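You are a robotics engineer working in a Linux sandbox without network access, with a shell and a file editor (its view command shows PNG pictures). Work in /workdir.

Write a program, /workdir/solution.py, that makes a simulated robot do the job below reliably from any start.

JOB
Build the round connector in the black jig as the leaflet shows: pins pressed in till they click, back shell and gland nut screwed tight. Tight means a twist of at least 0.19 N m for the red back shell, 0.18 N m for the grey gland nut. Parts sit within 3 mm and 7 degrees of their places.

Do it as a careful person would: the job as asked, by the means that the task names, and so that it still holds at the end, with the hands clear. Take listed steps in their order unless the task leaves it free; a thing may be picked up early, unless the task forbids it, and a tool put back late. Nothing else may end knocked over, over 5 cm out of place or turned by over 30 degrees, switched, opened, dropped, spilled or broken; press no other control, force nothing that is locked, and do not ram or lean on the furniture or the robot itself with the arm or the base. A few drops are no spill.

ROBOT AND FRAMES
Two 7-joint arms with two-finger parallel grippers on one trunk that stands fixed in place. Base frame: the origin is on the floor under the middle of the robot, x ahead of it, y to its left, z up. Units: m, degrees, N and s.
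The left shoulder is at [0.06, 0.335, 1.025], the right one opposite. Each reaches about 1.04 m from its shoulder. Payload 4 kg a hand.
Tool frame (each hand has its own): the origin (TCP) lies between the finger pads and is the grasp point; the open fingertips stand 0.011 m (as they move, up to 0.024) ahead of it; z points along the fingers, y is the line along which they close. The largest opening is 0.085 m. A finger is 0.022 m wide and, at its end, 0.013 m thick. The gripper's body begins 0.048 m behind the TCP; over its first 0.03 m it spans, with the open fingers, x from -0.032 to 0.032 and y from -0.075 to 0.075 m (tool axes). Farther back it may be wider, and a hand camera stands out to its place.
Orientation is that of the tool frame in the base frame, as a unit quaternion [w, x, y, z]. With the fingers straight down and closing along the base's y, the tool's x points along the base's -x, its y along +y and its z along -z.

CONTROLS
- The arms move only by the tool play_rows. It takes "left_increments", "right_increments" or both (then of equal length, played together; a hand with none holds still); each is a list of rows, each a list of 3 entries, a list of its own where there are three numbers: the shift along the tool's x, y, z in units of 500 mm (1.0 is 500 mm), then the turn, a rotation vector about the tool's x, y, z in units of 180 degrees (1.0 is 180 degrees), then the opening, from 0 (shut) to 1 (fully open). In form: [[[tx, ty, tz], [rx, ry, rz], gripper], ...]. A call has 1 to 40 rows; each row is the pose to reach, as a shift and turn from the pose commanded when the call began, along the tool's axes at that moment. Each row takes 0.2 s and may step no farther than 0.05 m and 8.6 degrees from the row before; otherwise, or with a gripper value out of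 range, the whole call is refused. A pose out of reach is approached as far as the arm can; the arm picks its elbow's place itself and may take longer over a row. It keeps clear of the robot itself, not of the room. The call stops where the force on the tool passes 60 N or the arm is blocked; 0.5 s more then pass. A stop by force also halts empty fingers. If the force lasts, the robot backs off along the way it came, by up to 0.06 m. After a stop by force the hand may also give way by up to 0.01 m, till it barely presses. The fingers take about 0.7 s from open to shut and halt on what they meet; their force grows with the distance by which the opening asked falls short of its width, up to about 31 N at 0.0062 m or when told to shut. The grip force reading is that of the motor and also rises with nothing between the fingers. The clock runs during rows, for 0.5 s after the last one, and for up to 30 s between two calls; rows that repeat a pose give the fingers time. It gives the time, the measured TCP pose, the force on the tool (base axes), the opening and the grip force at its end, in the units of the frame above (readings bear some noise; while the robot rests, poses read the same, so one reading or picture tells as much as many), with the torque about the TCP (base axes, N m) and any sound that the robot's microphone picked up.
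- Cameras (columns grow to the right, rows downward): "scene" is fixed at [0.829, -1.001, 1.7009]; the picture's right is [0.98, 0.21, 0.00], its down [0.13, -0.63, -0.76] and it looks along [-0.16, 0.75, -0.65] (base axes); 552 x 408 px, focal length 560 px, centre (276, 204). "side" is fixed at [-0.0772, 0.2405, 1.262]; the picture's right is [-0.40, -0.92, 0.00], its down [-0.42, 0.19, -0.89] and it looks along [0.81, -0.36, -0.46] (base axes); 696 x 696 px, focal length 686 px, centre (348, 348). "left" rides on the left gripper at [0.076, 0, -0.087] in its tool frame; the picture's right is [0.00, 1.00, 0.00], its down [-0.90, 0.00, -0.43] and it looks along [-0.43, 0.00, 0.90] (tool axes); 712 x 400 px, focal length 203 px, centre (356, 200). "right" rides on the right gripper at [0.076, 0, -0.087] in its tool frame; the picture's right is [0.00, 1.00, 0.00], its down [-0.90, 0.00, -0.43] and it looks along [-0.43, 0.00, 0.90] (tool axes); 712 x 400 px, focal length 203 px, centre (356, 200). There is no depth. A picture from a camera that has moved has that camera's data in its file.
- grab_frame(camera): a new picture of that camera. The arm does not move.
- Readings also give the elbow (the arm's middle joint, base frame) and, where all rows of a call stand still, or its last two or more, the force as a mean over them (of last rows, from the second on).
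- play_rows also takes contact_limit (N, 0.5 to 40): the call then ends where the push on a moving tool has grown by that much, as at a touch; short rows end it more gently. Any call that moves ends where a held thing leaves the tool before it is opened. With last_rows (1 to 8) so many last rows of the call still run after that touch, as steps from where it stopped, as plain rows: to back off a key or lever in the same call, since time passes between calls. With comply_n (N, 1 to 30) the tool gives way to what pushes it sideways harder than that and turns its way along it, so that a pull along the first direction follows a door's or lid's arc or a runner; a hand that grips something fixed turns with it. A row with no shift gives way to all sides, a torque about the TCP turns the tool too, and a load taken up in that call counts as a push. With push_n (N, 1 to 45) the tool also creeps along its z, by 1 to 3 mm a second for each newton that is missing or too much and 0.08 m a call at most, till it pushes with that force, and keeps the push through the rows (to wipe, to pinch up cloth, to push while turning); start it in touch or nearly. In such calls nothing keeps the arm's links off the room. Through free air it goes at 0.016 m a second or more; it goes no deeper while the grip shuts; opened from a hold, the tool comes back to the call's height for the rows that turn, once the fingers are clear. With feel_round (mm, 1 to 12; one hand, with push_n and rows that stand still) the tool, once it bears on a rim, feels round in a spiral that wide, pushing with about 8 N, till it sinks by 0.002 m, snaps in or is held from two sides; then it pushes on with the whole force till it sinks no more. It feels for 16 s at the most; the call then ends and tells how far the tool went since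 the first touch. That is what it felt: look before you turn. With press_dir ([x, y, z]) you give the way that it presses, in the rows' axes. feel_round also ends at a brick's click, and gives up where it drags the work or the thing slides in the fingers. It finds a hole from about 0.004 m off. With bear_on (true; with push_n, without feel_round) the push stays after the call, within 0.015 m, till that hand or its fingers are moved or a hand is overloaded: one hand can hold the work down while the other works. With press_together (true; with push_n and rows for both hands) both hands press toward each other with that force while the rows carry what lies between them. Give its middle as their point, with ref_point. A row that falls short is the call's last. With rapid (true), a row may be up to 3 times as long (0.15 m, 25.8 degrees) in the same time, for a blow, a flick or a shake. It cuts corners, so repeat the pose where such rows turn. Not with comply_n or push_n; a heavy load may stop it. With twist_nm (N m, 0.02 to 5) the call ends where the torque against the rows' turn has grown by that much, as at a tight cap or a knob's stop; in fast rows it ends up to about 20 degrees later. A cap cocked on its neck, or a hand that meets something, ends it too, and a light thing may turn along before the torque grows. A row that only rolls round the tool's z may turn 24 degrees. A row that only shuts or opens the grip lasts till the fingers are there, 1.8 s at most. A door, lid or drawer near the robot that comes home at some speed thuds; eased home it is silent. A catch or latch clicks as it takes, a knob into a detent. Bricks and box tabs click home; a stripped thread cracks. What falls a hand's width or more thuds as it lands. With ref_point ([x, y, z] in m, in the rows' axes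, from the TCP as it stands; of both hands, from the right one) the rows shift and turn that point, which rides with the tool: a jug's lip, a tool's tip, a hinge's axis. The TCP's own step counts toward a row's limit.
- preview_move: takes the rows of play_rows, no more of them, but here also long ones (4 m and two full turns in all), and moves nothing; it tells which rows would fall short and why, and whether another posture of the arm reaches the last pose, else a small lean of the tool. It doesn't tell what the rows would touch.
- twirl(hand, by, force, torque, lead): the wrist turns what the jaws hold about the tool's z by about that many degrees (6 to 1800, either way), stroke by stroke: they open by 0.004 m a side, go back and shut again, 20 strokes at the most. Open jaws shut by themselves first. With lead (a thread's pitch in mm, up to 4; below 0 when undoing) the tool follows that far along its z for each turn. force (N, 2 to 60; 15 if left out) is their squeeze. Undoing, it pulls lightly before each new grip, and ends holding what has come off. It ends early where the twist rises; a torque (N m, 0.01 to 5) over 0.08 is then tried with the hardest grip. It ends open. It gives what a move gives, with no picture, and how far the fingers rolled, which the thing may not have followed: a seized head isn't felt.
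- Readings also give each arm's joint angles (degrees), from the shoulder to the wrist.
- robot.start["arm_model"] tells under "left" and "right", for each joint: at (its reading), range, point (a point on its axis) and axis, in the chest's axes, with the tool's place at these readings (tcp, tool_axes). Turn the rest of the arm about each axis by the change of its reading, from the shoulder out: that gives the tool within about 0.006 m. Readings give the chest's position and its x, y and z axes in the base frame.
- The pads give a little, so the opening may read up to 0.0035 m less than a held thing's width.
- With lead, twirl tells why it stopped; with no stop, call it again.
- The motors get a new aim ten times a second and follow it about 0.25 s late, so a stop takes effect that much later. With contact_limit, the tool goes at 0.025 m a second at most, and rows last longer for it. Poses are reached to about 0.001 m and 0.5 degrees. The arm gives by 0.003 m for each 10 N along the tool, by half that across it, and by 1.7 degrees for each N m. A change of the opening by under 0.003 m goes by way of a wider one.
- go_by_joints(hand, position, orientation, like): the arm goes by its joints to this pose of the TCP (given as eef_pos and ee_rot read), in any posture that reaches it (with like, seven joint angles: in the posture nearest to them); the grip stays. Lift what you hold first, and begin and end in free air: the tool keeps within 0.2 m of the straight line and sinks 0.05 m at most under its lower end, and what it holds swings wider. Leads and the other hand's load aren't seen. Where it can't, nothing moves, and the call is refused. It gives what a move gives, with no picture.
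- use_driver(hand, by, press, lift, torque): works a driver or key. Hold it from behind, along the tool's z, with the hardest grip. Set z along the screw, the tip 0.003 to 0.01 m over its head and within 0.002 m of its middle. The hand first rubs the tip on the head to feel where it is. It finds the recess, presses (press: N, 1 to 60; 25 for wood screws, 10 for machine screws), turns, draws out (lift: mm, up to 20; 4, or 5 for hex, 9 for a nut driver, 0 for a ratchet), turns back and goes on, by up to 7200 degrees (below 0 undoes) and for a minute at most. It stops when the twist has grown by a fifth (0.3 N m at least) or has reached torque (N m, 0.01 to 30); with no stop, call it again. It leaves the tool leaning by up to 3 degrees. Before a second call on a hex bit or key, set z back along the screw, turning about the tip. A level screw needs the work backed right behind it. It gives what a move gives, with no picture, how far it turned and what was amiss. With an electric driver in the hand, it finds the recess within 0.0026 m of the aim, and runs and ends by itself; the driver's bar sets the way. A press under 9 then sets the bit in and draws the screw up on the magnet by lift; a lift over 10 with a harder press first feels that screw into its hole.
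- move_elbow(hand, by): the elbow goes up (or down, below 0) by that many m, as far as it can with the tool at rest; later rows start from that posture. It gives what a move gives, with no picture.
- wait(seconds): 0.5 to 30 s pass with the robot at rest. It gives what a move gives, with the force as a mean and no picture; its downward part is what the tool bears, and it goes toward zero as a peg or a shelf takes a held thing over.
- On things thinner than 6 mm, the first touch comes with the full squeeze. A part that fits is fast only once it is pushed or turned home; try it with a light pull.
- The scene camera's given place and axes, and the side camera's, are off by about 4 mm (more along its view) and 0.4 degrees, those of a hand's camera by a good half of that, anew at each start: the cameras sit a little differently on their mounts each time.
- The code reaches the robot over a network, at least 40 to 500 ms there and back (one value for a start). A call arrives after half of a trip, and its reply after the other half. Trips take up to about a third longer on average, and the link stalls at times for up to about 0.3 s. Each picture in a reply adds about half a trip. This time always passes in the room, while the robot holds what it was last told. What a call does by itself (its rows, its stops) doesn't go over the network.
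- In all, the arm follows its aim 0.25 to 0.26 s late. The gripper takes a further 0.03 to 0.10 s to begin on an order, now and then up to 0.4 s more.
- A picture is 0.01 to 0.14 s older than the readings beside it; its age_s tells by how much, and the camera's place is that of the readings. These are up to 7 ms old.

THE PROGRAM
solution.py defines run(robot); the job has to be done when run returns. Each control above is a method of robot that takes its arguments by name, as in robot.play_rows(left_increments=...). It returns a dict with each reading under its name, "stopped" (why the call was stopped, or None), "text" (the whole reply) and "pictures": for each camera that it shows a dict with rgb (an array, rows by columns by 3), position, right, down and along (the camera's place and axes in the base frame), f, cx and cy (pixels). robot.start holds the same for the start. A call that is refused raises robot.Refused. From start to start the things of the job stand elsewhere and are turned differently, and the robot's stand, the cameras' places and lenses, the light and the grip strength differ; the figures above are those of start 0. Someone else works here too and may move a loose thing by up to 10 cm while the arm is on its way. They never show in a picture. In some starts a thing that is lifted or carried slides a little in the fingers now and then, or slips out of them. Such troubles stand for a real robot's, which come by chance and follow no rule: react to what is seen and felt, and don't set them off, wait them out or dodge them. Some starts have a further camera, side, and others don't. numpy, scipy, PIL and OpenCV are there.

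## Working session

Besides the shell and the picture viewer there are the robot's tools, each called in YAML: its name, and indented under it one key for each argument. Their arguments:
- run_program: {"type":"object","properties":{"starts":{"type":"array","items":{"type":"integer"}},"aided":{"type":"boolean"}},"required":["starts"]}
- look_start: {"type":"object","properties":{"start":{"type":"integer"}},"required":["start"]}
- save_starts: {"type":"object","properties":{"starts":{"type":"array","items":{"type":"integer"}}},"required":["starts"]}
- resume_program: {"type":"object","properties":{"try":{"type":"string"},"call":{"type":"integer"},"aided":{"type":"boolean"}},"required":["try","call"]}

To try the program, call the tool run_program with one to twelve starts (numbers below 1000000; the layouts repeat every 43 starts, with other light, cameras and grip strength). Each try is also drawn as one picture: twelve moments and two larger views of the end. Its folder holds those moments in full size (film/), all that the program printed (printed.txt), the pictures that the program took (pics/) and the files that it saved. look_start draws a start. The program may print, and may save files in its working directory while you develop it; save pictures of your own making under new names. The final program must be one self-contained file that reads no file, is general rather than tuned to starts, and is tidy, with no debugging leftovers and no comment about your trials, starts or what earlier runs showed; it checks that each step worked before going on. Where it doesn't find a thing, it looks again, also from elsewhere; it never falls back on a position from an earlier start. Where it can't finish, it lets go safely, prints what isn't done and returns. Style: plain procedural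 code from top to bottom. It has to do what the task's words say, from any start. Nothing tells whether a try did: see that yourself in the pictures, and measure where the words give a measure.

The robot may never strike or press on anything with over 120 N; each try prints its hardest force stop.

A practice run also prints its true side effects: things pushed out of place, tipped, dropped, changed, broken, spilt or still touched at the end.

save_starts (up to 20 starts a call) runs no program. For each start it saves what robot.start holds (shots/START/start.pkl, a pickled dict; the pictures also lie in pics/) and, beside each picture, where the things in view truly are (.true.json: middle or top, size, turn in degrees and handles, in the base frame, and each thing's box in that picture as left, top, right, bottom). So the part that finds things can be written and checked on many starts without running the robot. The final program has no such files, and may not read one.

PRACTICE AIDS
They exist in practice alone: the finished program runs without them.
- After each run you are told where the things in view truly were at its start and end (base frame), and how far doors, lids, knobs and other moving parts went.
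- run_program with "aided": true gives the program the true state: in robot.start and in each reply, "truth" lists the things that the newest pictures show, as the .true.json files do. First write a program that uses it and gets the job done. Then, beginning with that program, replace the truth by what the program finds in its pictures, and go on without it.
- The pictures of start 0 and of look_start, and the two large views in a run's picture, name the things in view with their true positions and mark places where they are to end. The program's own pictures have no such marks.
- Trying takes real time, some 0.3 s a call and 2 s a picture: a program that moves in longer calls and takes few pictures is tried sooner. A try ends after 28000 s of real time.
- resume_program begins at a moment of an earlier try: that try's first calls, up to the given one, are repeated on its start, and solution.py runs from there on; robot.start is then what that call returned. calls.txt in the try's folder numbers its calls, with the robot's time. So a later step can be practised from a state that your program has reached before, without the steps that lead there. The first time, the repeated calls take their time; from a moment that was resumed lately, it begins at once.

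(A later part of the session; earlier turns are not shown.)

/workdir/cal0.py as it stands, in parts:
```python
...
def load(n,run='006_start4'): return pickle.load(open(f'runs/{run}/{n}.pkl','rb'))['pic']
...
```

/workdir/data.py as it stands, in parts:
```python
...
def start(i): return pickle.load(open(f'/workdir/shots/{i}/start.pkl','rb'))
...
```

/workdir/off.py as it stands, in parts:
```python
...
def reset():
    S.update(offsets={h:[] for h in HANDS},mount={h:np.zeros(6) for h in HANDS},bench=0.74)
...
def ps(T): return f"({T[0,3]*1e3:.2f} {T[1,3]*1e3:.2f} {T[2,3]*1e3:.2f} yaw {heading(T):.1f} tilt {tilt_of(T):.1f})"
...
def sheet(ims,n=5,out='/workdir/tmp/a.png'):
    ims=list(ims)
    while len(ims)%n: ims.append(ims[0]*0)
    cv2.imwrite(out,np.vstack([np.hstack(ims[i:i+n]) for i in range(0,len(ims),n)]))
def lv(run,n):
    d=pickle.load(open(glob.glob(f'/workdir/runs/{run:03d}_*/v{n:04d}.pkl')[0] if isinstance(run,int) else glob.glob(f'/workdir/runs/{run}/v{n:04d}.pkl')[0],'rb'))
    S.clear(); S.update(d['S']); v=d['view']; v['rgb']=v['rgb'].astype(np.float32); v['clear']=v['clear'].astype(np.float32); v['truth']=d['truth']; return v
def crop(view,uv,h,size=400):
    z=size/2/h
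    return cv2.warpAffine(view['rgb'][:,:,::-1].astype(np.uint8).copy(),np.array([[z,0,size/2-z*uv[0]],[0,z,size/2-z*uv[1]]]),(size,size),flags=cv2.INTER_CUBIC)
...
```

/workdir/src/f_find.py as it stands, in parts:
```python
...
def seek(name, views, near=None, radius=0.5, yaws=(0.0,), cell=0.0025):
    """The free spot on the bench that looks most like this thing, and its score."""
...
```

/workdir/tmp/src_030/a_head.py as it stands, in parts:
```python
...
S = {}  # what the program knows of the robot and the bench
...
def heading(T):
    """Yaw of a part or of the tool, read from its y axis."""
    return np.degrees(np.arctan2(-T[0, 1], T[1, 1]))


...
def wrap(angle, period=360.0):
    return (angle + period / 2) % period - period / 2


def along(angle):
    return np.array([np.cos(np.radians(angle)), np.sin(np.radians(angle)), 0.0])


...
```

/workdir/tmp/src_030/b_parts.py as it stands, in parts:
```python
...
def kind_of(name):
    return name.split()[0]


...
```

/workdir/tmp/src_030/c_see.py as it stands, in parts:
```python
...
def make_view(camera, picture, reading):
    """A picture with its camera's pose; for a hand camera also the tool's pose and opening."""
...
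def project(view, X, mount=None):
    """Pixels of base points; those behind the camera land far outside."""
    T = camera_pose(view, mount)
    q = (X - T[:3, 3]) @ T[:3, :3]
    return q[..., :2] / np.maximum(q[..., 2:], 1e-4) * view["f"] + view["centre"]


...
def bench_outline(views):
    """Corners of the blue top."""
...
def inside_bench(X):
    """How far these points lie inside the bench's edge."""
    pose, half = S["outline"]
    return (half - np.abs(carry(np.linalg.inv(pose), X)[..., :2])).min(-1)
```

View /workdir/runs/032_start1/film.png

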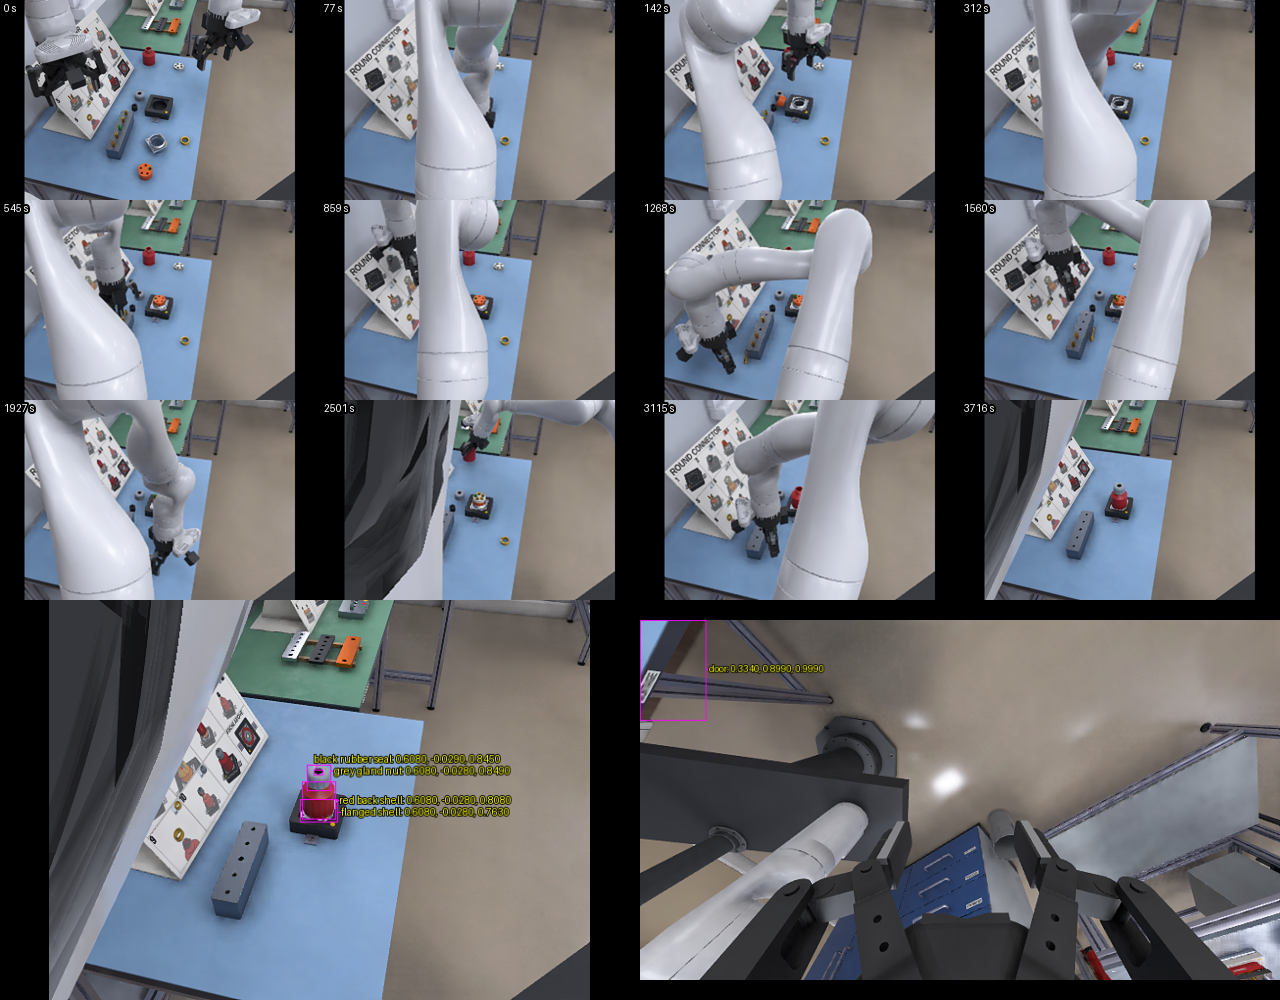

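```bash
cd /workdir && cat > t.py <<'EOF'
from off import *
reset()
ims=[]
for st in (1,22,15,6):
    d=pickle.load(open(f'shots/{st}/start.pkl','rb'))
    v=make_view('scene',d['pictures']['scene'],d)
    im=cv2.resize(v['rgb'][:,:,::-1].astype(np.uint8),None,fx=1.6,fy=1.6,interpolation=cv2.INTER_CUBIC)
    if st==1:
        for p in [(0.635,0.392,0.778),(0.49,0.66,0.84),(0.52,0.57,0.98),(0.49,0.66,0.74)]:
            u=project(v,np.array(p))*1.6; cv2.circle(im,(int(u[0]),int(u[1])),4,(255,0,255),-1)
    ims.append(im)
sheet(ims,2)
EOF
python t.py; python - <<'EOF'
import json,glob
for st in (1,22,15):
    names={}
    for f in glob.glob(f'/workdir/shots/{st}/pics/*.true.json'):
        d=json.load(open(f))
        for t in (d if isinstance(d,list) else d.get('things',[])):
            names[t['name']]={k:v for k,v in t.items() if k not in('box','name','box_px')}
    for k,v in names.items():
        if 'pin' not in k: print(st,k,v)
EOF
```

```text
1 flanged shell {'centre': [0.464, 0.068, 0.759], 'size': [0.06, 0.06, 0.038], 'yaw': -1.0, 'tilt': 0, 'foot_top_z': [0.74, 0.778]}
1 orange insert {'centre': [0.397, 0.149, 0.753], 'size': [0.045, 0.042, 0.026], 'yaw': 161.0, 'tilt': 0, 'foot_top_z': [0.74, 0.766]}
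1 black rubber seal {'centre': [0.658, 0.052, 0.751], 'size': [0.022, 0.022, 0.022], 'yaw': -175.0, 'tilt': 0, 'foot_top_z': [0.74, 0.762]}
1 yellow clamp ring {'centre': [0.432, -0.023, 0.746], 'size': [0.03, 0.03, 0.012], 'yaw': 88.0, 'tilt': 0, 'foot_top_z': [0.74, 0.752]}
1 red back shell {'centre': [0.895, -0.147, 0.778], 'size': [0.059, 0.059, 0.076], 'yaw': 23.0, 'tilt': 0, 'foot_top_z': [0.74, 0.816]}
1 grey gland nut {'centre': [0.703, 0.005, 0.753], 'size': [0.041, 0.041, 0.026], 'yaw': -44.0, 'tilt': 0, 'foot_top_z': [0.74, 0.766]}
1 leaflet {'centre': [0.816, 0.157, 0.873], 'size': [0.42, 0.193, 0.265], 'yaw': -48.0, 'tilt': 0, 'foot_top_z': [0.74, 1.005]}
1 door lever {'centre': [0.538, 0.695, 1.021], 'handles': [[0.461, 0.662, 1.022]], 'moves': 'turns', 'axis': [-0.71, -0.71, 0.0], 'pivot': [0.552, 0.653, 1.02], 'now': -0.0, 'shut_open': [0.0, 40.0]}
22 flanged shell {'centre': [0.529, -0.176, 0.759], 'size': [0.06, 0.06, 0.038], 'yaw': -27.0, 'tilt': 0, 'foot_top_z': [0.74, 0.778]}
22 orange insert {'centre': [0.409, -0.015, 0.753], 'size': [0.045, 0.042, 0.026], 'yaw': 0.0, 'tilt': 0, 'foot_top_z': [0.74, 0.766]}
22 black rubber seal {'centre': [0.492, -0.048, 0.751], 'size': [0.022, 0.022, 0.022], 'yaw': 121.0, 'tilt': 0, 'foot_top_z': [0.74, 0.762]}
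22 yellow clamp ring {'centre': [0.738, -0.086, 0.746], 'size': [0.03, 0.03, 0.012], 'yaw': 54.0, 'tilt': 0, 'foot_top_z': [0.74, 0.752]}
22 red back shell {'centre': [0.769, -0.279, 0.778], 'size': [0.059, 0.059, 0.076], 'yaw': -84.0, 'tilt': 0, 'foot_top_z': [0.74, 0.816]}
22 grey gland nut {'centre': [0.643, -0.267, 0.753], 'size': [0.041, 0.041, 0.026], 'yaw': 149.0, 'tilt': 0, 'foot_top_z': [0.74, 0.766]}
15 flanged shell {'centre': [0.417, 0.009, 0.759], 'size': [0.06, 0.06, 0.038], 'yaw': -143.0, 'tilt': 0, 'foot_top_z': [0.74, 0.778]}
15 orange insert {'centre': [0.508, -0.158, 0.753], 'size': [0.045, 0.042, 0.026], 'yaw': 157.0, 'tilt': 0, 'foot_top_z': [0.74, 0.766]}
15 black rubber seal {'centre': [0.523, -0.026, 0.751], 'size': [0.022, 0.022, 0.022], 'yaw': 110.0, 'tilt': 0, 'foot_top_z': [0.74, 0.762]}
15 yellow clamp ring {'centre': [0.701, -0.175, 0.746], 'size': [0.03, 0.03, 0.012], 'yaw': 57.0, 'tilt': 0, 'foot_top_z': [0.74, 0.752]}
15 red back shell {'centre': [0.941, -0.158, 0.778], 'size': [0.059, 0.059, 0.076], 'yaw': 159.0, 'tilt': 0, 'foot_top_z': [0.74, 0.816]}
15 grey gland nut {'centre': [0.669, -0.29, 0.753], 'size': [0.041, 0.041, 0.026], 'yaw': -164.0, 'tilt': 0, 'foot_top_z': [0.74, 0.766]}
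15 leaflet {'centre': [0.755, 0.041, 0.873], 'size': [0.42, 0.193, 0.265], 'yaw': -43.0, 'tilt': 0, 'foot_top_z': [0.74, 1.005]}
15 door lever {'centre': [0.538, 0.625, 1.021], 'handles': [[0.461, 0.591, 1.022]], 'moves': 'turns', 'axis': [-0.71, -0.71, 0.0], 'pivot': [0.552, 0.583, 1.02], 'now': -0.0, 'shut_open': [0.0, 40.0]}
```

View /workdir/tmp/a.png

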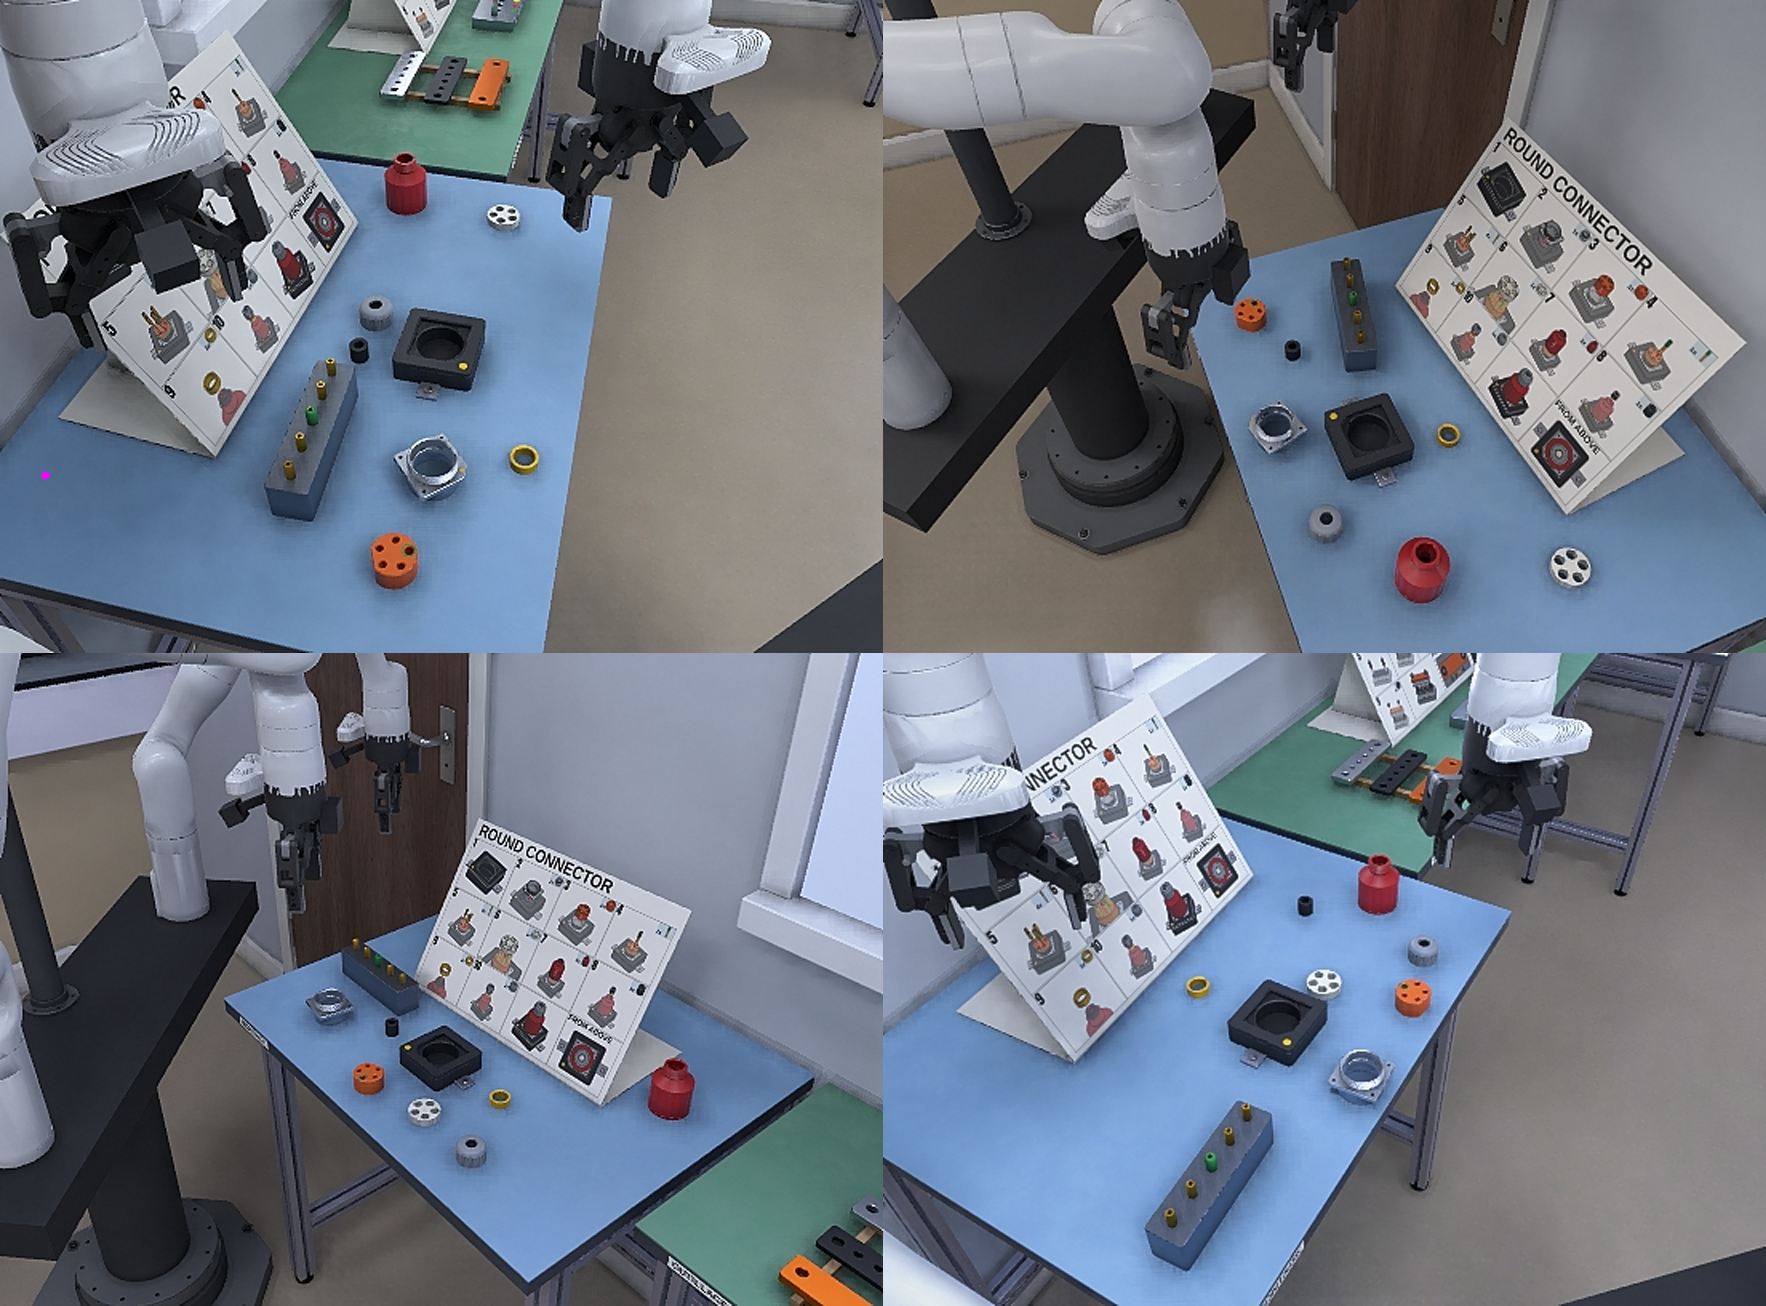

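```bash
cd /workdir && cat > t.py <<'EOF'
from off import *
import json
for st in range(40):
    reset()
    d=pickle.load(open(f'shots/{st}/start.pkl','rb'))
    S.update(now=d,things={})
    views=[make_view(c,p,d) for c,p in d['pictures'].items()]
    o,half=S['outline']=bench_outline(views)
    lf=seek("leaflet", views, yaws=range(-180, 1, 3), cell=0.005)[0]
    names={}
    for f in glob.glob(f'/workdir/shots/{st}/pics/*.true.json'):
        dd=json.load(open(f))
        for t in (dd if isinstance(dd,list) else dd.get('things',[])): names.setdefault(t['name'],t)
    ang=heading(lf)+90+wrap(heading(o)-heading(lf),90); n=along(ang)
    k=int(abs(n@o[:3,1])>.7)
    lv_=names.get('door lever'); L=names.get('leaflet')
    parts=max(np.array(t['centre'])@n for nm,t in names.items() if nm not in('leaflet','door lever','door') and t['centre'][2]<0.9 and inside_bench(np.array(t['centre']))>0)
    base=lf[:3,3]@n
    print(st,'normal %.0f leaf %.0f true %s'%(ang,heading(lf)+90,L and L['yaw']+90),'half %.3f %.3f'%(half[k],half[1-k]),'back-leaf %.3f'%(o[:3,3]@n+half[k]-base),'lever-leaf',lv_ and round(np.array(lv_['handles'][0])@n-base,3),'park-leaf %.3f'%(np.array([.272,.588,0])@n-base),'parts-leaf %.3f'%(parts-base), [k for k in names if k not in ('leaflet','door lever') and names[k]['centre'][2]>0.9])
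EOF
python t.py
```

```text
0 normal 45 leaf 51 true None half 0.295 0.373 back-leaf 0.140 lever-leaf None park-leaf -0.122 parts-leaf -0.163 []
1 normal 45 leaf 39 true 42.0 half 0.299 0.371 back-leaf 0.150 lever-leaf 0.11 park-leaf -0.076 parts-leaf -0.155 []
2 normal 44 leaf 42 true 42.0 half 0.302 0.372 back-leaf 0.207 lever-leaf None park-leaf -0.129 parts-leaf -0.018 []
3 normal 0 leaf -3 true -3.0 half 0.295 0.370 back-leaf 0.145 lever-leaf 0.109 park-leaf -0.413 parts-leaf -0.100 []
4 normal 45 leaf 45 true 45.0 half 0.299 0.371 back-leaf 0.179 lever-leaf None park-leaf 0.002 parts-leaf -0.152 []
5 normal 45 leaf 45 true 44.0 half 0.297 0.377 back-leaf 0.142 lever-leaf None park-leaf -0.034 parts-leaf -0.105 []
6 normal 45 leaf 48 true 48.0 half 0.301 0.373 back-leaf 0.141 lever-leaf None park-leaf -0.138 parts-leaf -0.157 []
7 normal 45 leaf 48 true 46.0 half 0.299 0.371 back-leaf 0.171 lever-leaf 0.128 park-leaf -0.108 parts-leaf -0.148 []
8 normal 0 leaf -9 true -7.0 half 0.297 0.370 back-leaf 0.137 lever-leaf None park-leaf -0.426 parts-leaf -0.205 []
9 normal 45 leaf 51 true None half 0.299 0.371 back-leaf 0.154 lever-leaf 0.11 park-leaf -0.126 parts-leaf -0.157 []
10 normal 45 leaf 45 true 46.0 half 0.295 0.373 back-leaf 0.189 lever-leaf 0.155 park-leaf 0.019 parts-leaf -0.151 []
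11 normal 44 leaf 42 true 41.0 half 0.295 0.375 back-leaf 0.161 lever-leaf 0.121 park-leaf -0.065 parts-leaf -0.166 []
12 normal 45 leaf 45 true None half 0.299 0.373 back-leaf 0.193 lever-leaf None park-leaf -0.083 parts-leaf -0.051 []
13 normal 45 leaf 39 true 39.0 half 0.293 0.371 back-leaf 0.166 lever-leaf 0.132 park-leaf -0.004 parts-leaf -0.149 []
14 normal -0 leaf 0 true -1.0 half 0.292 0.368 back-leaf 0.127 lever-leaf None park-leaf -0.426 parts-leaf -0.197 []
15 normal 45 leaf 48 true 47.0 half 0.297 0.369 back-leaf 0.219 lever-leaf 0.182 park-leaf 0.046 parts-leaf -0.008 []
16 normal 45 leaf 42 true 42.0 half 0.299 0.371 back-leaf 0.157 lever-leaf None park-leaf -0.118 parts-leaf -0.135 []
17 normal 45 leaf 42 true 42.0 half 0.297 0.371 back-leaf 0.127 lever-leaf None park-leaf -0.145 parts-leaf -0.180 []
18 normal 45 leaf 45 true None half 0.296 0.373 back-leaf 0.150 lever-leaf 0.111 park-leaf -0.075 parts-leaf -0.168 []
19 normal 45 leaf 45 true 47.0 half 0.295 0.369 back-leaf 0.157 lever-leaf 0.125 park-leaf -0.111 parts-leaf -0.024 []
20 normal 45 leaf 42 true None half 0.297 0.371 back-leaf 0.166 lever-leaf None park-leaf -0.064 parts-leaf -0.170 []
21 normal 0 leaf -9 true -9.0 half 0.292 0.375 back-leaf 0.182 lever-leaf None park-leaf -0.370 parts-leaf -0.117 []
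22 normal 45 leaf 51 true None half 0.295 0.384 back-leaf 0.161 lever-leaf None park-leaf -0.009 parts-leaf -0.101 []
23 normal 45 leaf 48 true 47.0 half 0.297 0.373 back-leaf 0.173 lever-leaf None park-leaf -0.003 parts-leaf -0.077 []
24 normal 45 leaf 36 true 35.0 half 0.302 0.377 back-leaf 0.171 lever-leaf 0.124 park-leaf -0.062 parts-leaf -0.220 []
25 normal 45 leaf 48 true None half 0.299 0.375 back-leaf 0.150 lever-leaf 0.104 park-leaf -0.133 parts-leaf -0.068 []
26 normal 45 leaf 51 true 52.0 half 0.299 0.369 back-leaf 0.175 lever-leaf None park-leaf -0.154 parts-leaf -0.192 []
27 normal 45 leaf 48 true 47.0 half 0.302 0.373 back-leaf 0.140 lever-leaf 0.092 park-leaf -0.044 parts-leaf -0.154 []
28 normal 45 leaf 51 true 50.0 half 0.297 0.380 back-leaf 0.163 lever-leaf None park-leaf -0.011 parts-leaf -0.175 []
29 normal 45 leaf 51 true 50.0 half 0.295 0.373 back-leaf 0.136 lever-leaf 0.103 park-leaf -0.083 parts-leaf -0.165 []
30 normal 46 leaf 48 true None half 0.262 0.370 back-leaf 0.061 lever-leaf None park-leaf -0.183 parts-leaf -0.183 []
31 normal 45 leaf 48 true 48.0 half 0.299 0.371 back-leaf 0.140 lever-leaf 0.103 park-leaf -0.083 parts-leaf -0.135 []
32 normal 45 leaf 45 true 46.0 half 0.297 0.373 back-leaf 0.163 lever-leaf None park-leaf -0.060 parts-leaf -0.153 []
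33 normal 45 leaf 45 true None half 0.295 0.371 back-leaf 0.133 lever-leaf None park-leaf -0.041 parts-leaf -0.157 []
34 normal 45 leaf 48 true 50.0 half 0.298 0.373 back-leaf 0.159 lever-leaf 0.122 park-leaf -0.013 parts-leaf -0.141 []
35 normal 45 leaf 42 true 41.0 half 0.290 0.378 back-leaf 0.145 lever-leaf None park-leaf -0.117 parts-leaf -0.109 []
36 normal 45 leaf 42 true 41.0 half 0.299 0.375 back-leaf 0.154 lever-leaf None park-leaf -0.126 parts-leaf -0.153 []
37 normal 45 leaf 54 true 53.0 half 0.290 0.371 back-leaf 0.148 lever-leaf None park-leaf -0.064 parts-leaf -0.172 []
38 normal 45 leaf 51 true None half 0.297 0.373 back-leaf 0.159 lever-leaf None park-leaf -0.169 parts-leaf -0.168 []
39 normal 45 leaf 51 true 51.0 half 0.297 0.371 back-leaf 0.166 lever-leaf 0.126 park-leaf -0.110 parts-leaf -0.089 []
```

```bash
cd /workdir && for s in 1 15 22 38; do echo == $s; grep "fallen \(earth\|brass\)\|FOUND \(earth\|brass\)\|PUSHED \(earth\|brass\)\|DROP \(earth\|brass\)\|Trying\|Stopped" runs/032_start$s/printed.txt | grep -v "forced drop\|pick_fallen.*False" | sed 's/ dyaw.*//; s/ \[[ 0-9.-]*\]$//; s/ [0-9]*s\]/]/' | cut -c1-130; done; cat t4.py | head -40
```

```text
== 1
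Trying again: the fingers met something beside the insert
Trying again: the arm was stopped on its way: stopped in row 12 (left hand): the arm was blocked (hand on something outside); the 
[192] FORCED DROP earth (566.7 185.5 743.8 y97.3 t13.9) h 4 jig 218
[207] fallen earth (595.1 167.3 792.6 y-57.6 t145.1) q 0.33 colour 0.65 ERR [10.7 -6.6 20.6] tilt 88
[223] fallen earth (624.2 -27.0 739.7 y-0.3 t8.2) q 0.43 colour 0.49 ERR [  25.  -182.5   27.3] tilt 88
[223] FOUND earth (624.2 -27.0 739.7 y-0.3 t8.2) ERR [  25.  -182.5   27.3] tilt 88
Trying again: the fingers missed the earth
[246] fallen earth (610.3 -31.2 733.1 y1.2 t12.1) q 0.47 colour 0.58 ERR [  18.6 -184.7   20.4] tilt 88
[262] fallen earth (571.4 181.7 746.7 y-42.5 t89.9) q 0.46 colour 0.82 ERR [-0.3  0.4  1.8] tilt 88
[270] fallen earth (606.4 -18.3 731.9 y164.9 t10.9) q 0.52 colour 0.60 ERR [  16.5 -178.7   19.3] tilt 88
[270] FOUND earth (571.1 181.1 743.5 y-42.0 t88.0) ERR [-0.3  0.  -0.4] tilt 88
[272] pick_fallen earth True left cost 7.6 yaw 50 lean 12 open 0.0 slide 120 []
[280] PUSHED earth True (662.9 104.1 743.5 y-42.0 t88.0)
[288] fallen earth (645.6 110.1 745.3 y109.0 t89.2) q 0.21 colour 0.13 ERR [ 32.3 -52.1   0.8] tilt 88
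[304] fallen earth (601.0 153.4 745.7 y-44.4 t89.0) q 0.49 colour 0.79 ERR [ 0.6 -0.6  1.3] tilt 88
[312] fallen earth (608.6 -23.5 738.8 y0.2 t9.9) q 0.43 colour 0.53 ERR [  -9.9 -153.3   26.3] tilt 88
[312] FOUND earth (600.5 153.2 743.5 y-43.8 t88.0) ERR [ 0.3 -0.7 -0.4] tilt 88
[314] pick_fallen earth True left cost 7.3 yaw 50 lean 12 open 0.0 slide 80 []
[322] PUSHED earth True (626.0 130.3 743.5 y-43.8 t88.0)
[330] fallen earth (613.9 140.4 745.7 y-45.8 t88.1) q 0.56 colour 0.80 ERR [ 0.9 -0.2  1.8] tilt 88
[330] FOUND earth (613.7 140.2 743.5 y-45.6 t88.0) ERR [ 0.8 -0.4 -0.4] tilt 88
[332] pick_fallen earth True left cost 2.8 yaw 134 lean -10 open 0.025 slide 0 [(-135, 78)]
[367] FORCED DROP brass 1 (588.9 164.2 744.5 y110.8 t13.8) h 5 jig 193
[382] fallen brass 1 (587.3 166.5 739.1 y137.7 t82.3) q 0.56 colour 0.82 ERR [ 0.3 -0.5 -0.7] tilt 87
[382] FOUND brass 1 (587.0 166.7 742.9 y137.8 t88.0) ERR [-0.3 -0.2  0. ] tilt 87
[385] pick_fallen brass 1 True left cost 8.0 yaw 46 lean 12 open 0.0 slide 120 []
[390] PUSHED brass 1 True (500.9 249.9 742.9 y137.8 t88.0)
[398] fallen brass 1 (555.3 213.9 755.3 y156.8 t99.9) q 0.54 colour 0.90 ERR [0.7 1.1 5.9] tilt 87
[398] FOUND brass 1 (555.4 214.1 755.1 y157.0 t99.9) ERR [0.8 1.2 5.7] tilt 87
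[401] pick_fallen brass 1 True left cost 6.6 yaw 54 lean 12 open 0.0 slide 70 []
[408] PUSHED brass 1 True (533.3 229.9 755.1 y157.0 t99.9)
[416] fallen brass 1 (549.9 214.0 745.1 y153.3 t88.5) q 0.63 colour 0.95 ERR [0.7 0.2 2. ] tilt 87
[416] FOUND brass 1 (549.8 214.5 742.9 y153.9 t88.0) ERR [0.5 0.3 0. ] tilt 87
[418] pick_fallen brass 1 True left cost 7.3 yaw -118 lean -12 open 0.0 slide 70 []
[424] PUSHED brass 1 True (521.1 228.8 742.9 y153.9 t88.0)
[432] fallen brass 1 (544.9 215.7 745.1 y153.5 t89.0) q 0.63 colour 0.95 ERR [ 0.7 -0.3  1.7] tilt 87
[432] FOUND brass 1 (544.9 215.9 742.9 y153.6 t88.0) ERR [ 0.7 -0.1  0. ] tilt 87
[434] pick_fallen brass 1 True left cost 6.8 yaw 106 lean 12 open 0.0 slide 40 []
[438] PUSHED brass 1 True (583.6 226.6 742.9 y153.6 t88.0)
[446] fallen brass 1 (549.5 194.7 743.5 y114.2 t86.5) q 0.61 colour 0.84 ERR [ 0.6 -0.6  1.4] tilt 87
[446] FOUND brass 1 (549.6 194.7 742.9 y115.0 t88.0) ERR [ 0.3 -0.8  0. ] tilt 87
[449] pick_fallen brass 1 True left cost 5.4 yaw 46 lean 12 open 0.0 slide 80 []
[457] PUSHED brass 1 True (492.3 249.7 742.9 y115.0 t88.0)
[465] fallen brass 1 (516.6 228.0 744.8 y116.1 t87.8) q 0.62 colour 0.92 ERR [0.7 0.3 2.1] tilt 87
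[465] FOUND brass 1 (515.4 227.5 742.9 y114.8 t88.0) ERR [0.2 0.1 0. ] tilt 87
[467] pick_fallen brass 1 True left cost 1.8 yaw -65 lean -20 open 0.024 slide 0 [(90, 68)]
[501] FORCED DROP brass 2 (576.5 97.1 743.3 y95.7 t13.8) h 4 jig 129
[516] fallen brass 2 (573.0 91.3 759.7 y137.0 t103.9) q 0.43 colour 0.62 ERR [-1.7 -2.1  8.1] tilt 87
[524] FOUND brass 2 (572.9 91.5 759.4 y137.0 t103.9) ERR [-1.7 -1.9  7.8] tilt 87
[530] pick_fallen brass 2 True left cost 17.0 yaw 62 lean -12 open 0.0 slide 100 []
[535] PUSHED brass 2 True (538.2 111.1 759.4 y137.0 t103.9)
[543] fallen brass 2 (549.4 110.4 745.2 y146.8 t88.1) q 0.51 colour 0.82 ERR [ 1.  -0.3  2.2] tilt 87
[543] FOUND brass 2 (549.2 110.4 742.9 y146.6 t88.0) ERR [ 0.9 -0.3  0. ] tilt 87
[546] pick_fallen brass 2 True left cost 7.5 yaw 62 lean -12 open 0.0 slide 90 []
[554] PUSHED brass 2 True (469.8 153.2 742.9 y146.6 t88.0)
[562] fallen brass 2 (454.6 182.1 736.6 y-38.6 t78.9) q 0.41 colour 0.58 ERR [-33.3  25.8  -1.3] tilt 87
[578] fallen brass 2 (534.9 116.3 758.2 y140.4 t102.3) q 0.45 colour 0.69 ERR [-0.8 -1.1  7.5] tilt 87
[578] FOUND brass 2 (534.4 115.7 757.7 y139.3 t102.3) ERR [-1.  -1.2  7. ] tilt 87
[581] pick_fallen brass 2 True left cost 8.0 yaw 26 lean -12 open 0.0 slide 50 []
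[588] PUSHED brass 2 True (556.4 70.2 757.7 y139.3 t102.3)
[596] fallen brass 2 (571.4 108.0 742.2 y171.7 t85.5) q 0.56 colour 0.79 ERR [ 0.4 -0.4  0.7] tilt 87
[596] FOUND brass 2 (571.7 109.4 742.9 y172.9 t88.0) ERR [0.5 0.3 0. ] tilt 87
[599] pick_fallen brass 2 True right cost 5.4 yaw -7 lean -40 open 0.024 slide 0 []
[622] fallen brass 2 (438.9 80.7 743.6 y119.1 t87.3) q 0.69 colour 0.94 ERR [ 0.6 -0.8  1.1] tilt 87
[622] FOUND brass 2 (439.0 80.8 742.9 y119.2 t88.0) ERR [ 0.6 -0.7  0. ] tilt 87
[625] pick_fallen brass 2 True left cost 2.6 yaw -61 lean -20 open 0.024 slide 0 [(90, 68)]
[656] FORCED DROP brass 3 (605.6 149.3 742.8 y-176.4 t13.8) h 3 jig 178
[671] fallen brass 3 (606.5 149.4 746.8 y138.2 t91.1) q 0.55 colour 0.72 ERR [ 1.  -0.6  2.2] tilt 87
[671] FOUND brass 3 (606.1 149.5 742.9 y138.2 t88.0) ERR [ 0.6 -0.5  0. ] tilt 87
[674] pick_fallen brass 3 True left cost 7.5 yaw 50 lean 12 open 0.0 slide 140 []
[682] PUSHED brass 3 True (712.9 58.8 742.9 y138.2 t88.0)
[690] fallen brass 3 (679.9 64.5 749.2 y130.7 t96.1) q 0.33 colour 0.29 ERR [ 29.5 -34.7   1.9] tilt 87
[706] fallen brass 3 (653.0 100.8 743.2 y136.7 t87.8) q 0.52 colour 0.68 ERR [ 0.1 -0.6  0.4] tilt 87
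[706] FOUND brass 3 (652.7 100.8 742.9 y136.5 t88.0) ERR [-0.1 -0.5  0. ] tilt 87
[709] pick_fallen brass 3 True left cost 9.4 yaw 50 lean 12 open 0.0 slide 70 []
[713] PUSHED brass 3 True (705.7 56.2 742.9 y136.5 t88.0)
[721] fallen brass 3 (692.8 56.3 744.4 y129.2 t88.8) q 0.66 colour 0.87 ERR [ 0.9 -0.3  1. ] tilt 87
[721] FOUND brass 3 (692.6 56.5 742.9 y129.0 t88.0) ERR [ 0.7 -0.1  0. ] tilt 87
[723] pick_fallen brass 3 True left cost 0.9 yaw 129 lean -10 open 0.024 slide 0 []
[742] fallen brass 3 (409.4 80.2 742.9 y60.5 t87.3) q 0.66 colour 0.93 ERR [-0.1 -0.5  0.4] tilt 87
[742] FOUND brass 3 (409.8 79.9 742.9 y61.1 t88.0) ERR [ 0.1 -0.6  0. ] tilt 87
[744] pick_fallen brass 3 True left cost 2.2 yaw -119 lean -20 open 0.024 slide 0 [(90, 68)]
Trying again: the arm was stopped on its way: stopped in row 8 (left hand): the arm was blocked; the commanded pose is now the mea
Trying again: the arm was stopped on its way: stopped in row 11 (left hand): the arm was blocked (hand on something outside); the 
Trying again: the arm was stopped on its way: stopped in row 15 (left hand): the arm was blocked (hand on something outside); the 
== 15
Trying again: the arm was stopped on its way: stopped in row 11 (right hand): the held thing left the tool; the commanded pose is 
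[219] FORCED DROP earth (452.3 82.4 742.6 y177.0 t14.5) h 3 jig 239
[234] fallen earth (454.6 70.5 765.4 y-42.0 t109.6) q 0.43 colour 0.65 ERR [-0.3 -3.3  9.3] tilt 88
[242] FOUND earth (454.2 70.4 766.8 y-41.9 t109.6) ERR [-0.6 -3.4 10.8] tilt 88
[244] pick_fallen earth True right cost 21.8 yaw -118 lean 12 open 0.0 slide 100 []
Trying again: the fingers met something beside the earth
[260] fallen earth (456.3 77.8 745.8 y-48.3 t89.0) q 0.49 colour 0.82 ERR [0.2 0.2 1.4] tilt 88
[268] FOUND earth (456.5 77.7 743.7 y-48.3 t88.0) ERR [ 0.5  0.  -0.2] tilt 88
[268] PUSHED earth False (456.5 77.7 743.7 y-48.3 t88.0)
Trying again: the earth lies where the fingers cannot take it
[277] fallen earth (456.0 77.4 745.9 y-47.9 t89.5) q 0.48 colour 0.87 ERR [ 0.2 -0.   1.2] tilt 88
[285] FOUND earth (456.6 78.1 743.7 y-48.7 t88.0) ERR [ 0.4  0.3 -0.2] tilt 88
[285] PUSHED earth False (456.6 78.1 743.7 y-48.7 t88.0)
Trying again: the earth lies where the fingers cannot take it
[294] fallen earth (456.3 77.6 746.3 y-48.1 t89.5) q 0.49 colour 0.83 ERR [0.3 0.  1.6] tilt 88
[302] FOUND earth (457.2 77.7 743.7 y-48.6 t88.0) ERR [ 1.  -0.1 -0.2] tilt 88
[302] PUSHED earth False (457.2 77.7 743.7 y-48.6 t88.0)
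Trying again: the earth lies where the fingers cannot take it
[311] fallen earth (456.2 77.5 746.4 y-48.0 t89.6) q 0.50 colour 0.84 ERR [ 0.3 -0.1  1.6] tilt 88
[311] FOUND earth (456.8 77.7 743.7 y-48.6 t88.0) ERR [ 0.6  0.  -0.2] tilt 88
[311] PUSHED earth False (456.8 77.7 743.7 y-48.6 t88.0)
Trying again: the earth lies where the fingers cannot take it
[320] fallen earth (456.3 77.4 746.2 y-48.0 t89.5) q 0.52 colour 0.85 ERR [ 0.4 -0.1  1.5] tilt 88
[320] FOUND earth (456.4 77.6 743.7 y-48.3 t88.0) ERR [ 0.4  0.  -0.2] tilt 88
[320] PUSHED earth False (456.4 77.6 743.7 y-48.3 t88.0)
Trying again: the earth lies where the fingers cannot take it
[329] fallen earth (456.1 77.4 746.7 y-47.8 t89.7) q 0.49 colour 0.87 ERR [ 0.3 -0.   1.8] tilt 88
[345] fallen earth (619.4 -85.3 736.8 y0.0 t4.7) q 0.42 colour 0.51 ERR [ 141.3 -141.    24.6] tilt 88
[345] FOUND earth (457.1 77.9 743.7 y-48.4 t88.0) ERR [ 1.   0.2 -0.2] tilt 88
[345] PUSHED earth False (457.1 77.9 743.7 y-48.4 t88.0)
Trying again: the earth lies where the fingers cannot take it
Stopped, as the earth could not be fitted. Not fitted: earth, brass 1, brass 2, brass 3, brass 4, spacer, back, seal, ring, nut.
== 22
[174] FORCED DROP earth (510.2 40.7 745.3 y168.3 t14.5) h 5 jig 220
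[189] fallen earth (514.5 31.0 734.6 y-60.2 t79.2) q 0.40 colour 0.68 ERR [ 0.7 -1.1 -4.2] tilt 88
[205] fallen earth (656.8 -120.7 730.6 y0.4 t4.2) q 0.39 colour 0.65 ERR [ 124.8 -126.1   18.5] tilt 88
[221] fallen earth (645.5 -134.3 742.4 y0.7 t12.3) q 0.37 colour 0.49 ERR [ 119.8 -132.8   29.6] tilt 88
[221] FOUND earth (645.5 -134.3 742.4 y0.7 t12.3) ERR [ 119.8 -132.8   29.6] tilt 88
[221] PUSHED earth False (645.5 -134.3 742.4 y0.7 t12.3)
[223] pick_fallen earth True right cost 22.6 yaw 52 lean -20 open 0.025 slide 0 []
Trying again: the fingers met something beside the earth
[241] fallen earth (664.9 -129.1 731.4 y-0.6 t10.2) q 0.39 colour 0.61 ERR [ 129.4 -131.4   18.9] tilt 88
[257] fallen earth (512.0 30.9 759.2 y-57.6 t102.0) q 0.37 colour 0.66 ERR [-0.8 -0.4  7.4] tilt 88
[265] fallen earth (657.5 -132.7 730.8 y-0.5 t8.9) q 0.38 colour 0.66 ERR [ 125.6 -131.9   18.4] tilt 88
[265] FOUND earth (512.2 31.0 758.6 y-57.8 t102.0) ERR [-0.7 -0.4  6.7] tilt 88
[271] pick_fallen earth True right cost 16.0 yaw -134 lean 12 open 0.0 slide 130 []
[283] PUSHED earth True (418.0 121.0 758.6 y-57.8 t102.0)
[291] fallen earth (495.7 116.8 745.9 y-127.8 t89.1) q 0.52 colour 0.86 ERR [ 0.5 -0.3  1.4] tilt 88
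[291] FOUND earth (495.9 116.2 743.6 y-128.0 t88.0) ERR [ 0.6 -0.8 -0.3] tilt 88
[293] pick_fallen earth True right cost 0.8 yaw -128 lean 10 open 0.025 slide 0 []
[314] fallen earth (422.4 49.3 744.9 y-61.0 t87.3) q 0.54 colour 0.87 ERR [-0.6  0.4  1.5] tilt 88
[314] FOUND earth (422.8 48.6 743.6 y-61.2 t88.0) ERR [-0.3 -0.3 -0.3] tilt 88
[316] pick_fallen earth True right cost 1.8 yaw 119 lean -20 open 0.025 slide 0 [(-105, 68)]
[357] FORCED DROP brass 1 (563.1 67.5 743.4 y-55.4 t14.1) h 4 jig 217
[372] fallen brass 1 (560.0 65.7 746.5 y-45.5 t89.6) q 0.45 colour 0.69 ERR [-1.9 -0.8  2.7] tilt 87
[380] FOUND brass 1 (560.8 66.0 743.0 y-46.9 t88.0) ERR [-1.7 -1.   0.1] tilt 87
[383] pick_fallen brass 1 True left cost 19.3 yaw 22 lean 12 open 0.0 slide 140 []
[391] PUSHED brass 1 True (508.4 197.0 743.0 y-46.9 t88.0)
[400] fallen brass 1 (490.2 110.5 744.8 y26.2 t88.7) q 0.65 colour 0.84 ERR [-0.5  0.3  1.5] tilt 87
[400] FOUND brass 1 (490.9 109.1 743.0 y27.5 t88.0) ERR [-0.2 -0.3  0.1] tilt 87
[403] pick_fallen brass 1 True left cost 2.4 yaw 27 lean 10 open 0.024 slide 0 []
Trying again: there is no free way for the hand
Stopped, as there is no free way for the hand. Not fitted: brass 1, brass 2, brass 3, brass 4, spacer, back, seal, ring, nut.
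== 38
[180] FORCED DROP earth (609.0 245.6 743.5 y-32.9 t14.2) h 4 jig 215
[195] fallen earth (625.4 192.1 719.5 y-0.2 t3.1) q 0.25 colour 0.46 ERR [  5.8 -16.    7.4] tilt 88
[211] fallen earth (611.3 239.1 744.1 y-72.7 t88.4) q 0.38 colour 0.68 ERR [ 0.1  0.6 -0. ] tilt 88
[219] fallen earth (688.2 55.1 730.1 y0.1 t3.0) q 0.42 colour 0.68 ERR [  67.2 -153.6   18. ] tilt 88
[219] FOUND earth (611.0 238.8 743.2 y-72.3 t88.0) ERR [ 0.   0.4 -0.7] tilt 88
[219] PUSHED earth False (611.0 238.8 743.2 y-72.3 t88.0)
Trying again: the earth lies where the fingers cannot take it
[228] fallen earth (612.1 239.4 746.2 y-73.3 t90.2) q 0.40 colour 0.70 ERR [0.5 0.8 1.1] tilt 88
[244] fallen earth (676.3 49.0 738.5 y0.2 t13.5) q 0.46 colour 0.55 ERR [  63.  -157.1   25.6] tilt 88
[244] FOUND earth (676.3 49.0 738.5 y0.2 t13.5) ERR [  63.  -157.1   25.6] tilt 88
[244] PUSHED earth False (676.3 49.0 738.5 y0.2 t13.5)
Trying again: the earth lies where the fingers cannot take it
[257] fallen earth (679.0 44.9 731.7 y1.2 t10.8) q 0.48 colour 0.64 ERR [  62.6 -158.    19.1] tilt 88
[273] fallen earth (611.3 239.1 744.9 y-72.6 t88.7) q 0.38 colour 0.65 ERR [0.2 0.6 0.6] tilt 88
[281] fallen earth (686.6 59.6 731.2 y149.6 t5.8) q 0.49 colour 0.67 ERR [  66.3 -150.7   19. ] tilt 88
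[281] FOUND earth (611.1 238.5 743.2 y-72.3 t88.0) ERR [ 0.1  0.1 -0.7] tilt 88
[281] PUSHED earth False (611.1 238.5 743.2 y-72.3 t88.0)
Trying again: the earth lies where the fingers cannot take it
[290] fallen earth (609.5 234.2 739.4 y-68.8 t80.8) q 0.41 colour 0.62 ERR [ 0.3 -3.1 -0.3] tilt 88
[306] fallen earth (685.7 37.8 731.7 y1.3 t14.3) q 0.47 colour 0.61 ERR [  67.7 -161.6   18.7] tilt 88
[306] FOUND earth (610.9 238.7 743.2 y-72.4 t88.0) ERR [-0.1  0.3 -0.6] tilt 88
[306] PUSHED earth False (610.9 238.7 743.2 y-72.4 t88.0)
Trying again: the earth lies where the fingers cannot take it
[315] fallen earth (611.8 239.1 745.5 y-73.1 t89.7) q 0.40 colour 0.66 ERR [0.3 0.6 0.6] tilt 88
[331] fallen earth (698.2 50.0 806.5 y104.8 t161.7) q 0.24 colour 0.28 ERR [  74.9 -146.9   30.2] tilt 88
[331] FOUND earth (611.0 238.6 743.2 y-72.3 t88.0) ERR [ 0.   0.2 -0.7] tilt 88
[331] PUSHED earth False (611.0 238.6 743.2 y-72.3 t88.0)
Trying again: the earth lies where the fingers cannot take it
[340] fallen earth (612.1 235.5 743.7 y-72.0 t86.5) q 0.41 colour 0.62 ERR [ 1.3 -2.8  0.7] tilt 88
[356] fallen earth (677.1 43.6 732.5 y1.2 t13.1) q 0.50 colour 0.67 ERR [  61.8 -158.5   19.6] tilt 88
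[356] FOUND earth (611.4 236.2 743.2 y-71.8 t88.0) ERR [ 0.7 -2.2 -0.7] tilt 88
[356] PUSHED earth False (611.4 236.2 743.2 y-71.8 t88.0)
Trying again: the earth lies where the fingers cannot take it
[365] fallen earth (611.4 238.5 745.1 y-72.6 t89.7) q 0.35 colour 0.70 ERR [0.2 0.  0.2] tilt 88
[381] fallen earth (685.9 48.7 737.6 y0.1 t5.6) q 0.39 colour 0.49 ERR [  67.8 -157.1   25.4] tilt 88
[381] FOUND earth (685.9 48.7 737.6 y0.1 t5.6) ERR [  67.8 -157.1   25.4] tilt 88
Trying again: the fingers met something beside the earth
Stopped, as the earth could not be fitted. Not fitted: earth, brass 1, brass 2, brass 3, brass 4, spacer, back, seal, ring, nut.
from ev import *
ims=[]
for r,n,name in (('029_start26',51,'shell'),('029_start25',184,'insert'),('029_start25',49,'shell')):
    kind=name
    fs=sorted(int(f[-8:-4]) for f in glob.glob(f'runs/{r}/v*.pkl')); fs=[f for f in fs if f<=n][-4:]
    views=[lv(r,f) for f in fs]; t=views[-1]['truth'][kind][0]
    t0=time.time()
    c=np.array(t['centre']); pose,q=measure_fallen(name,views,(sightings(name,views,c,.04)+[c])[0])
    print(r,n,kind,ps(pose),round(q,2),'axis',pose[:3,2],t,ring_share(pose,views) if kind=='insert' else '',time.time()-t0)
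    ims+=[draw(v,'fallen '+kind,pose,size=200,dots=d,pad=.7) for d in (0,1) for v in views]
sheet(ims,8)
```

```bash
cd /workdir && cat ev.py | head -30; cat > t12.py <<'EOF'
from off import *
ims=[]
for r,n,name in (('032_start1',207,'earth'),('032_start1',516,'brass 2'),('032_start15',234,'earth'),('032_start22',189,'earth'),('032_start38',195,'earth'),('032_start38',211,'earth')):
    kind=kind_of(name)
    fs=sorted(int(f[-8:-4]) for f in glob.glob(f'runs/{r}/v*.pkl')); fs=[f for f in fs if f<=n][-4:]
    views=[lv(r,f) for f in fs]; t=[t for v in views for t in v['truth'][kind] if t['tilt']>45][-1]
    c=np.array(t['centre']); print(r,n,fs,t,ps(S['things']['rack']))
    ims+=[crop(v,project(v,c),60,300) for v in views]
sheet(ims,4)
EOF
python t12.py
```

```text
from off import *
import re
H={"shell": .038, "insert": .026, "earth": .066, "brass": .063, "spacer": .012, "back": .076, "seal": .022, "ring": .012, "nut": .0265}
def cases(kind,what,runs='02[78]'):
    out=[]
    for d in sorted(glob.glob(f'/workdir/runs/{runs}_*')):
        for l in open(d+'/printed.txt'):
            m=re.match(r'\[(\d+) \d+s\] %s (%s(?: \d)?) '%(what,kind),l)
            if m and glob.glob(d+'/v%04d.pkl'%int(m[1])): out.append((d.split('/')[-1],int(m[1]),m[2]))
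    return out
def err(v,name,T):
    k=kind_of(name); c=carry(T,np.array([0,.0018*(k=='insert'),H[k]/2]))
    return min(((c-t['centre'])*1000 for t in v['truth'][k] if 'centre' in t),key=np.linalg.norm)
def run(kind,what,runs='02[78]'):
    E,Q=[],[]
    for r,n,name in cases(kind,what,runs):
        v=lv(r,n)
        if what=='look_for':
            T=S['things'][name]; spot=seek(name,[v],T,0.015,cell=0.0015)[0]; spot=frame(np.r_[spot[:2,3],T[2,3]],T[:3,:3])
            pose,q=measure(kind,spot,[v],any_yaw=True,covers=covers(name,spot))
        elif what=='held': pose,q=in_hand(v)
        else:
            seat=seat_of(name); pose,q=fit(kind,seat,[v],SEATED[:5]+(SEATED[5] if kind in PERIOD else .01,),covers=covers(name,seat),reaches=(3,2,1.5,1.5))
        e=err(v,name,pose)
        if np.linalg.norm(e)<8: E.append(e); Q.append(q)
    E=np.array(E); d=np.linalg.norm(E[:,:2],axis=1)
    print(f'  {kind:7s}{what:9s} n {len(E)} rms {np.sqrt((d**2).mean()):.2f} max {np.sort(d)[-3:]} z {E[:,2].mean():.2f}±{E[:,2].std():.2f} q mean {np.mean(Q):.2f} min {np.sort(Q)[:3]}')
032_start1 207 [201, 203, 205, 207] {'name': 'green earth pin', 'centre': [0.596, 0.159, 0.745], 'size': [0.011, 0.011, 0.066], 'yaw': -130.0, 'tilt': 88, 'foot_top_z': [0.736, 0.754]} (557.85 153.84 739.76 yaw 138.0 tilt 0.0)
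032_start1 516 [510, 512, 514, 516] {'name': 'brass pin', 'centre': [0.552, 0.114, 0.744], 'size': [0.01, 0.01, 0.063], 'yaw': -124.0, 'tilt': 87, 'foot_top_z': [0.736, 0.753]} (557.85 153.84 739.76 yaw 137.2 tilt 0.0)
032_start15 234 [228, 230, 232, 234] {'name': 'green earth pin', 'centre': [0.478, 0.053, 0.745], 'size': [0.011, 0.011, 0.066], 'yaw': 40.0, 'tilt': 88, 'foot_top_z': [0.736, 0.754]} (483.97 91.27 739.96 yaw 134.0 tilt 0.0)
032_start22 189 [183, 185, 187, 189] {'name': 'green earth pin', 'centre': [0.53, 0.004, 0.745], 'size': [0.011, 0.011, 0.066], 'yaw': 27.0, 'tilt': 88, 'foot_top_z': [0.736, 0.754]} (547.63 36.33 739.86 yaw 122.0 tilt 0.0)
032_start38 195 [189, 191, 193, 195] {'name': 'green earth pin', 'centre': [0.621, 0.207, 0.745], 'size': [0.011, 0.011, 0.066], 'yaw': -165.0, 'tilt': 88, 'foot_top_z': [0.736, 0.754]} (584.18 220.58 739.46 yaw 104.0 tilt 0.0)
032_start38 211 [205, 207, 209, 211] {'name': 'green earth pin', 'centre': [0.621, 0.207, 0.745], 'size': [0.011, 0.011, 0.066], 'yaw': -165.0, 'tilt': 88, 'foot_top_z': [0.736, 0.754]} (584.18 220.58 739.46 yaw 104.0 tilt 0.0)
```

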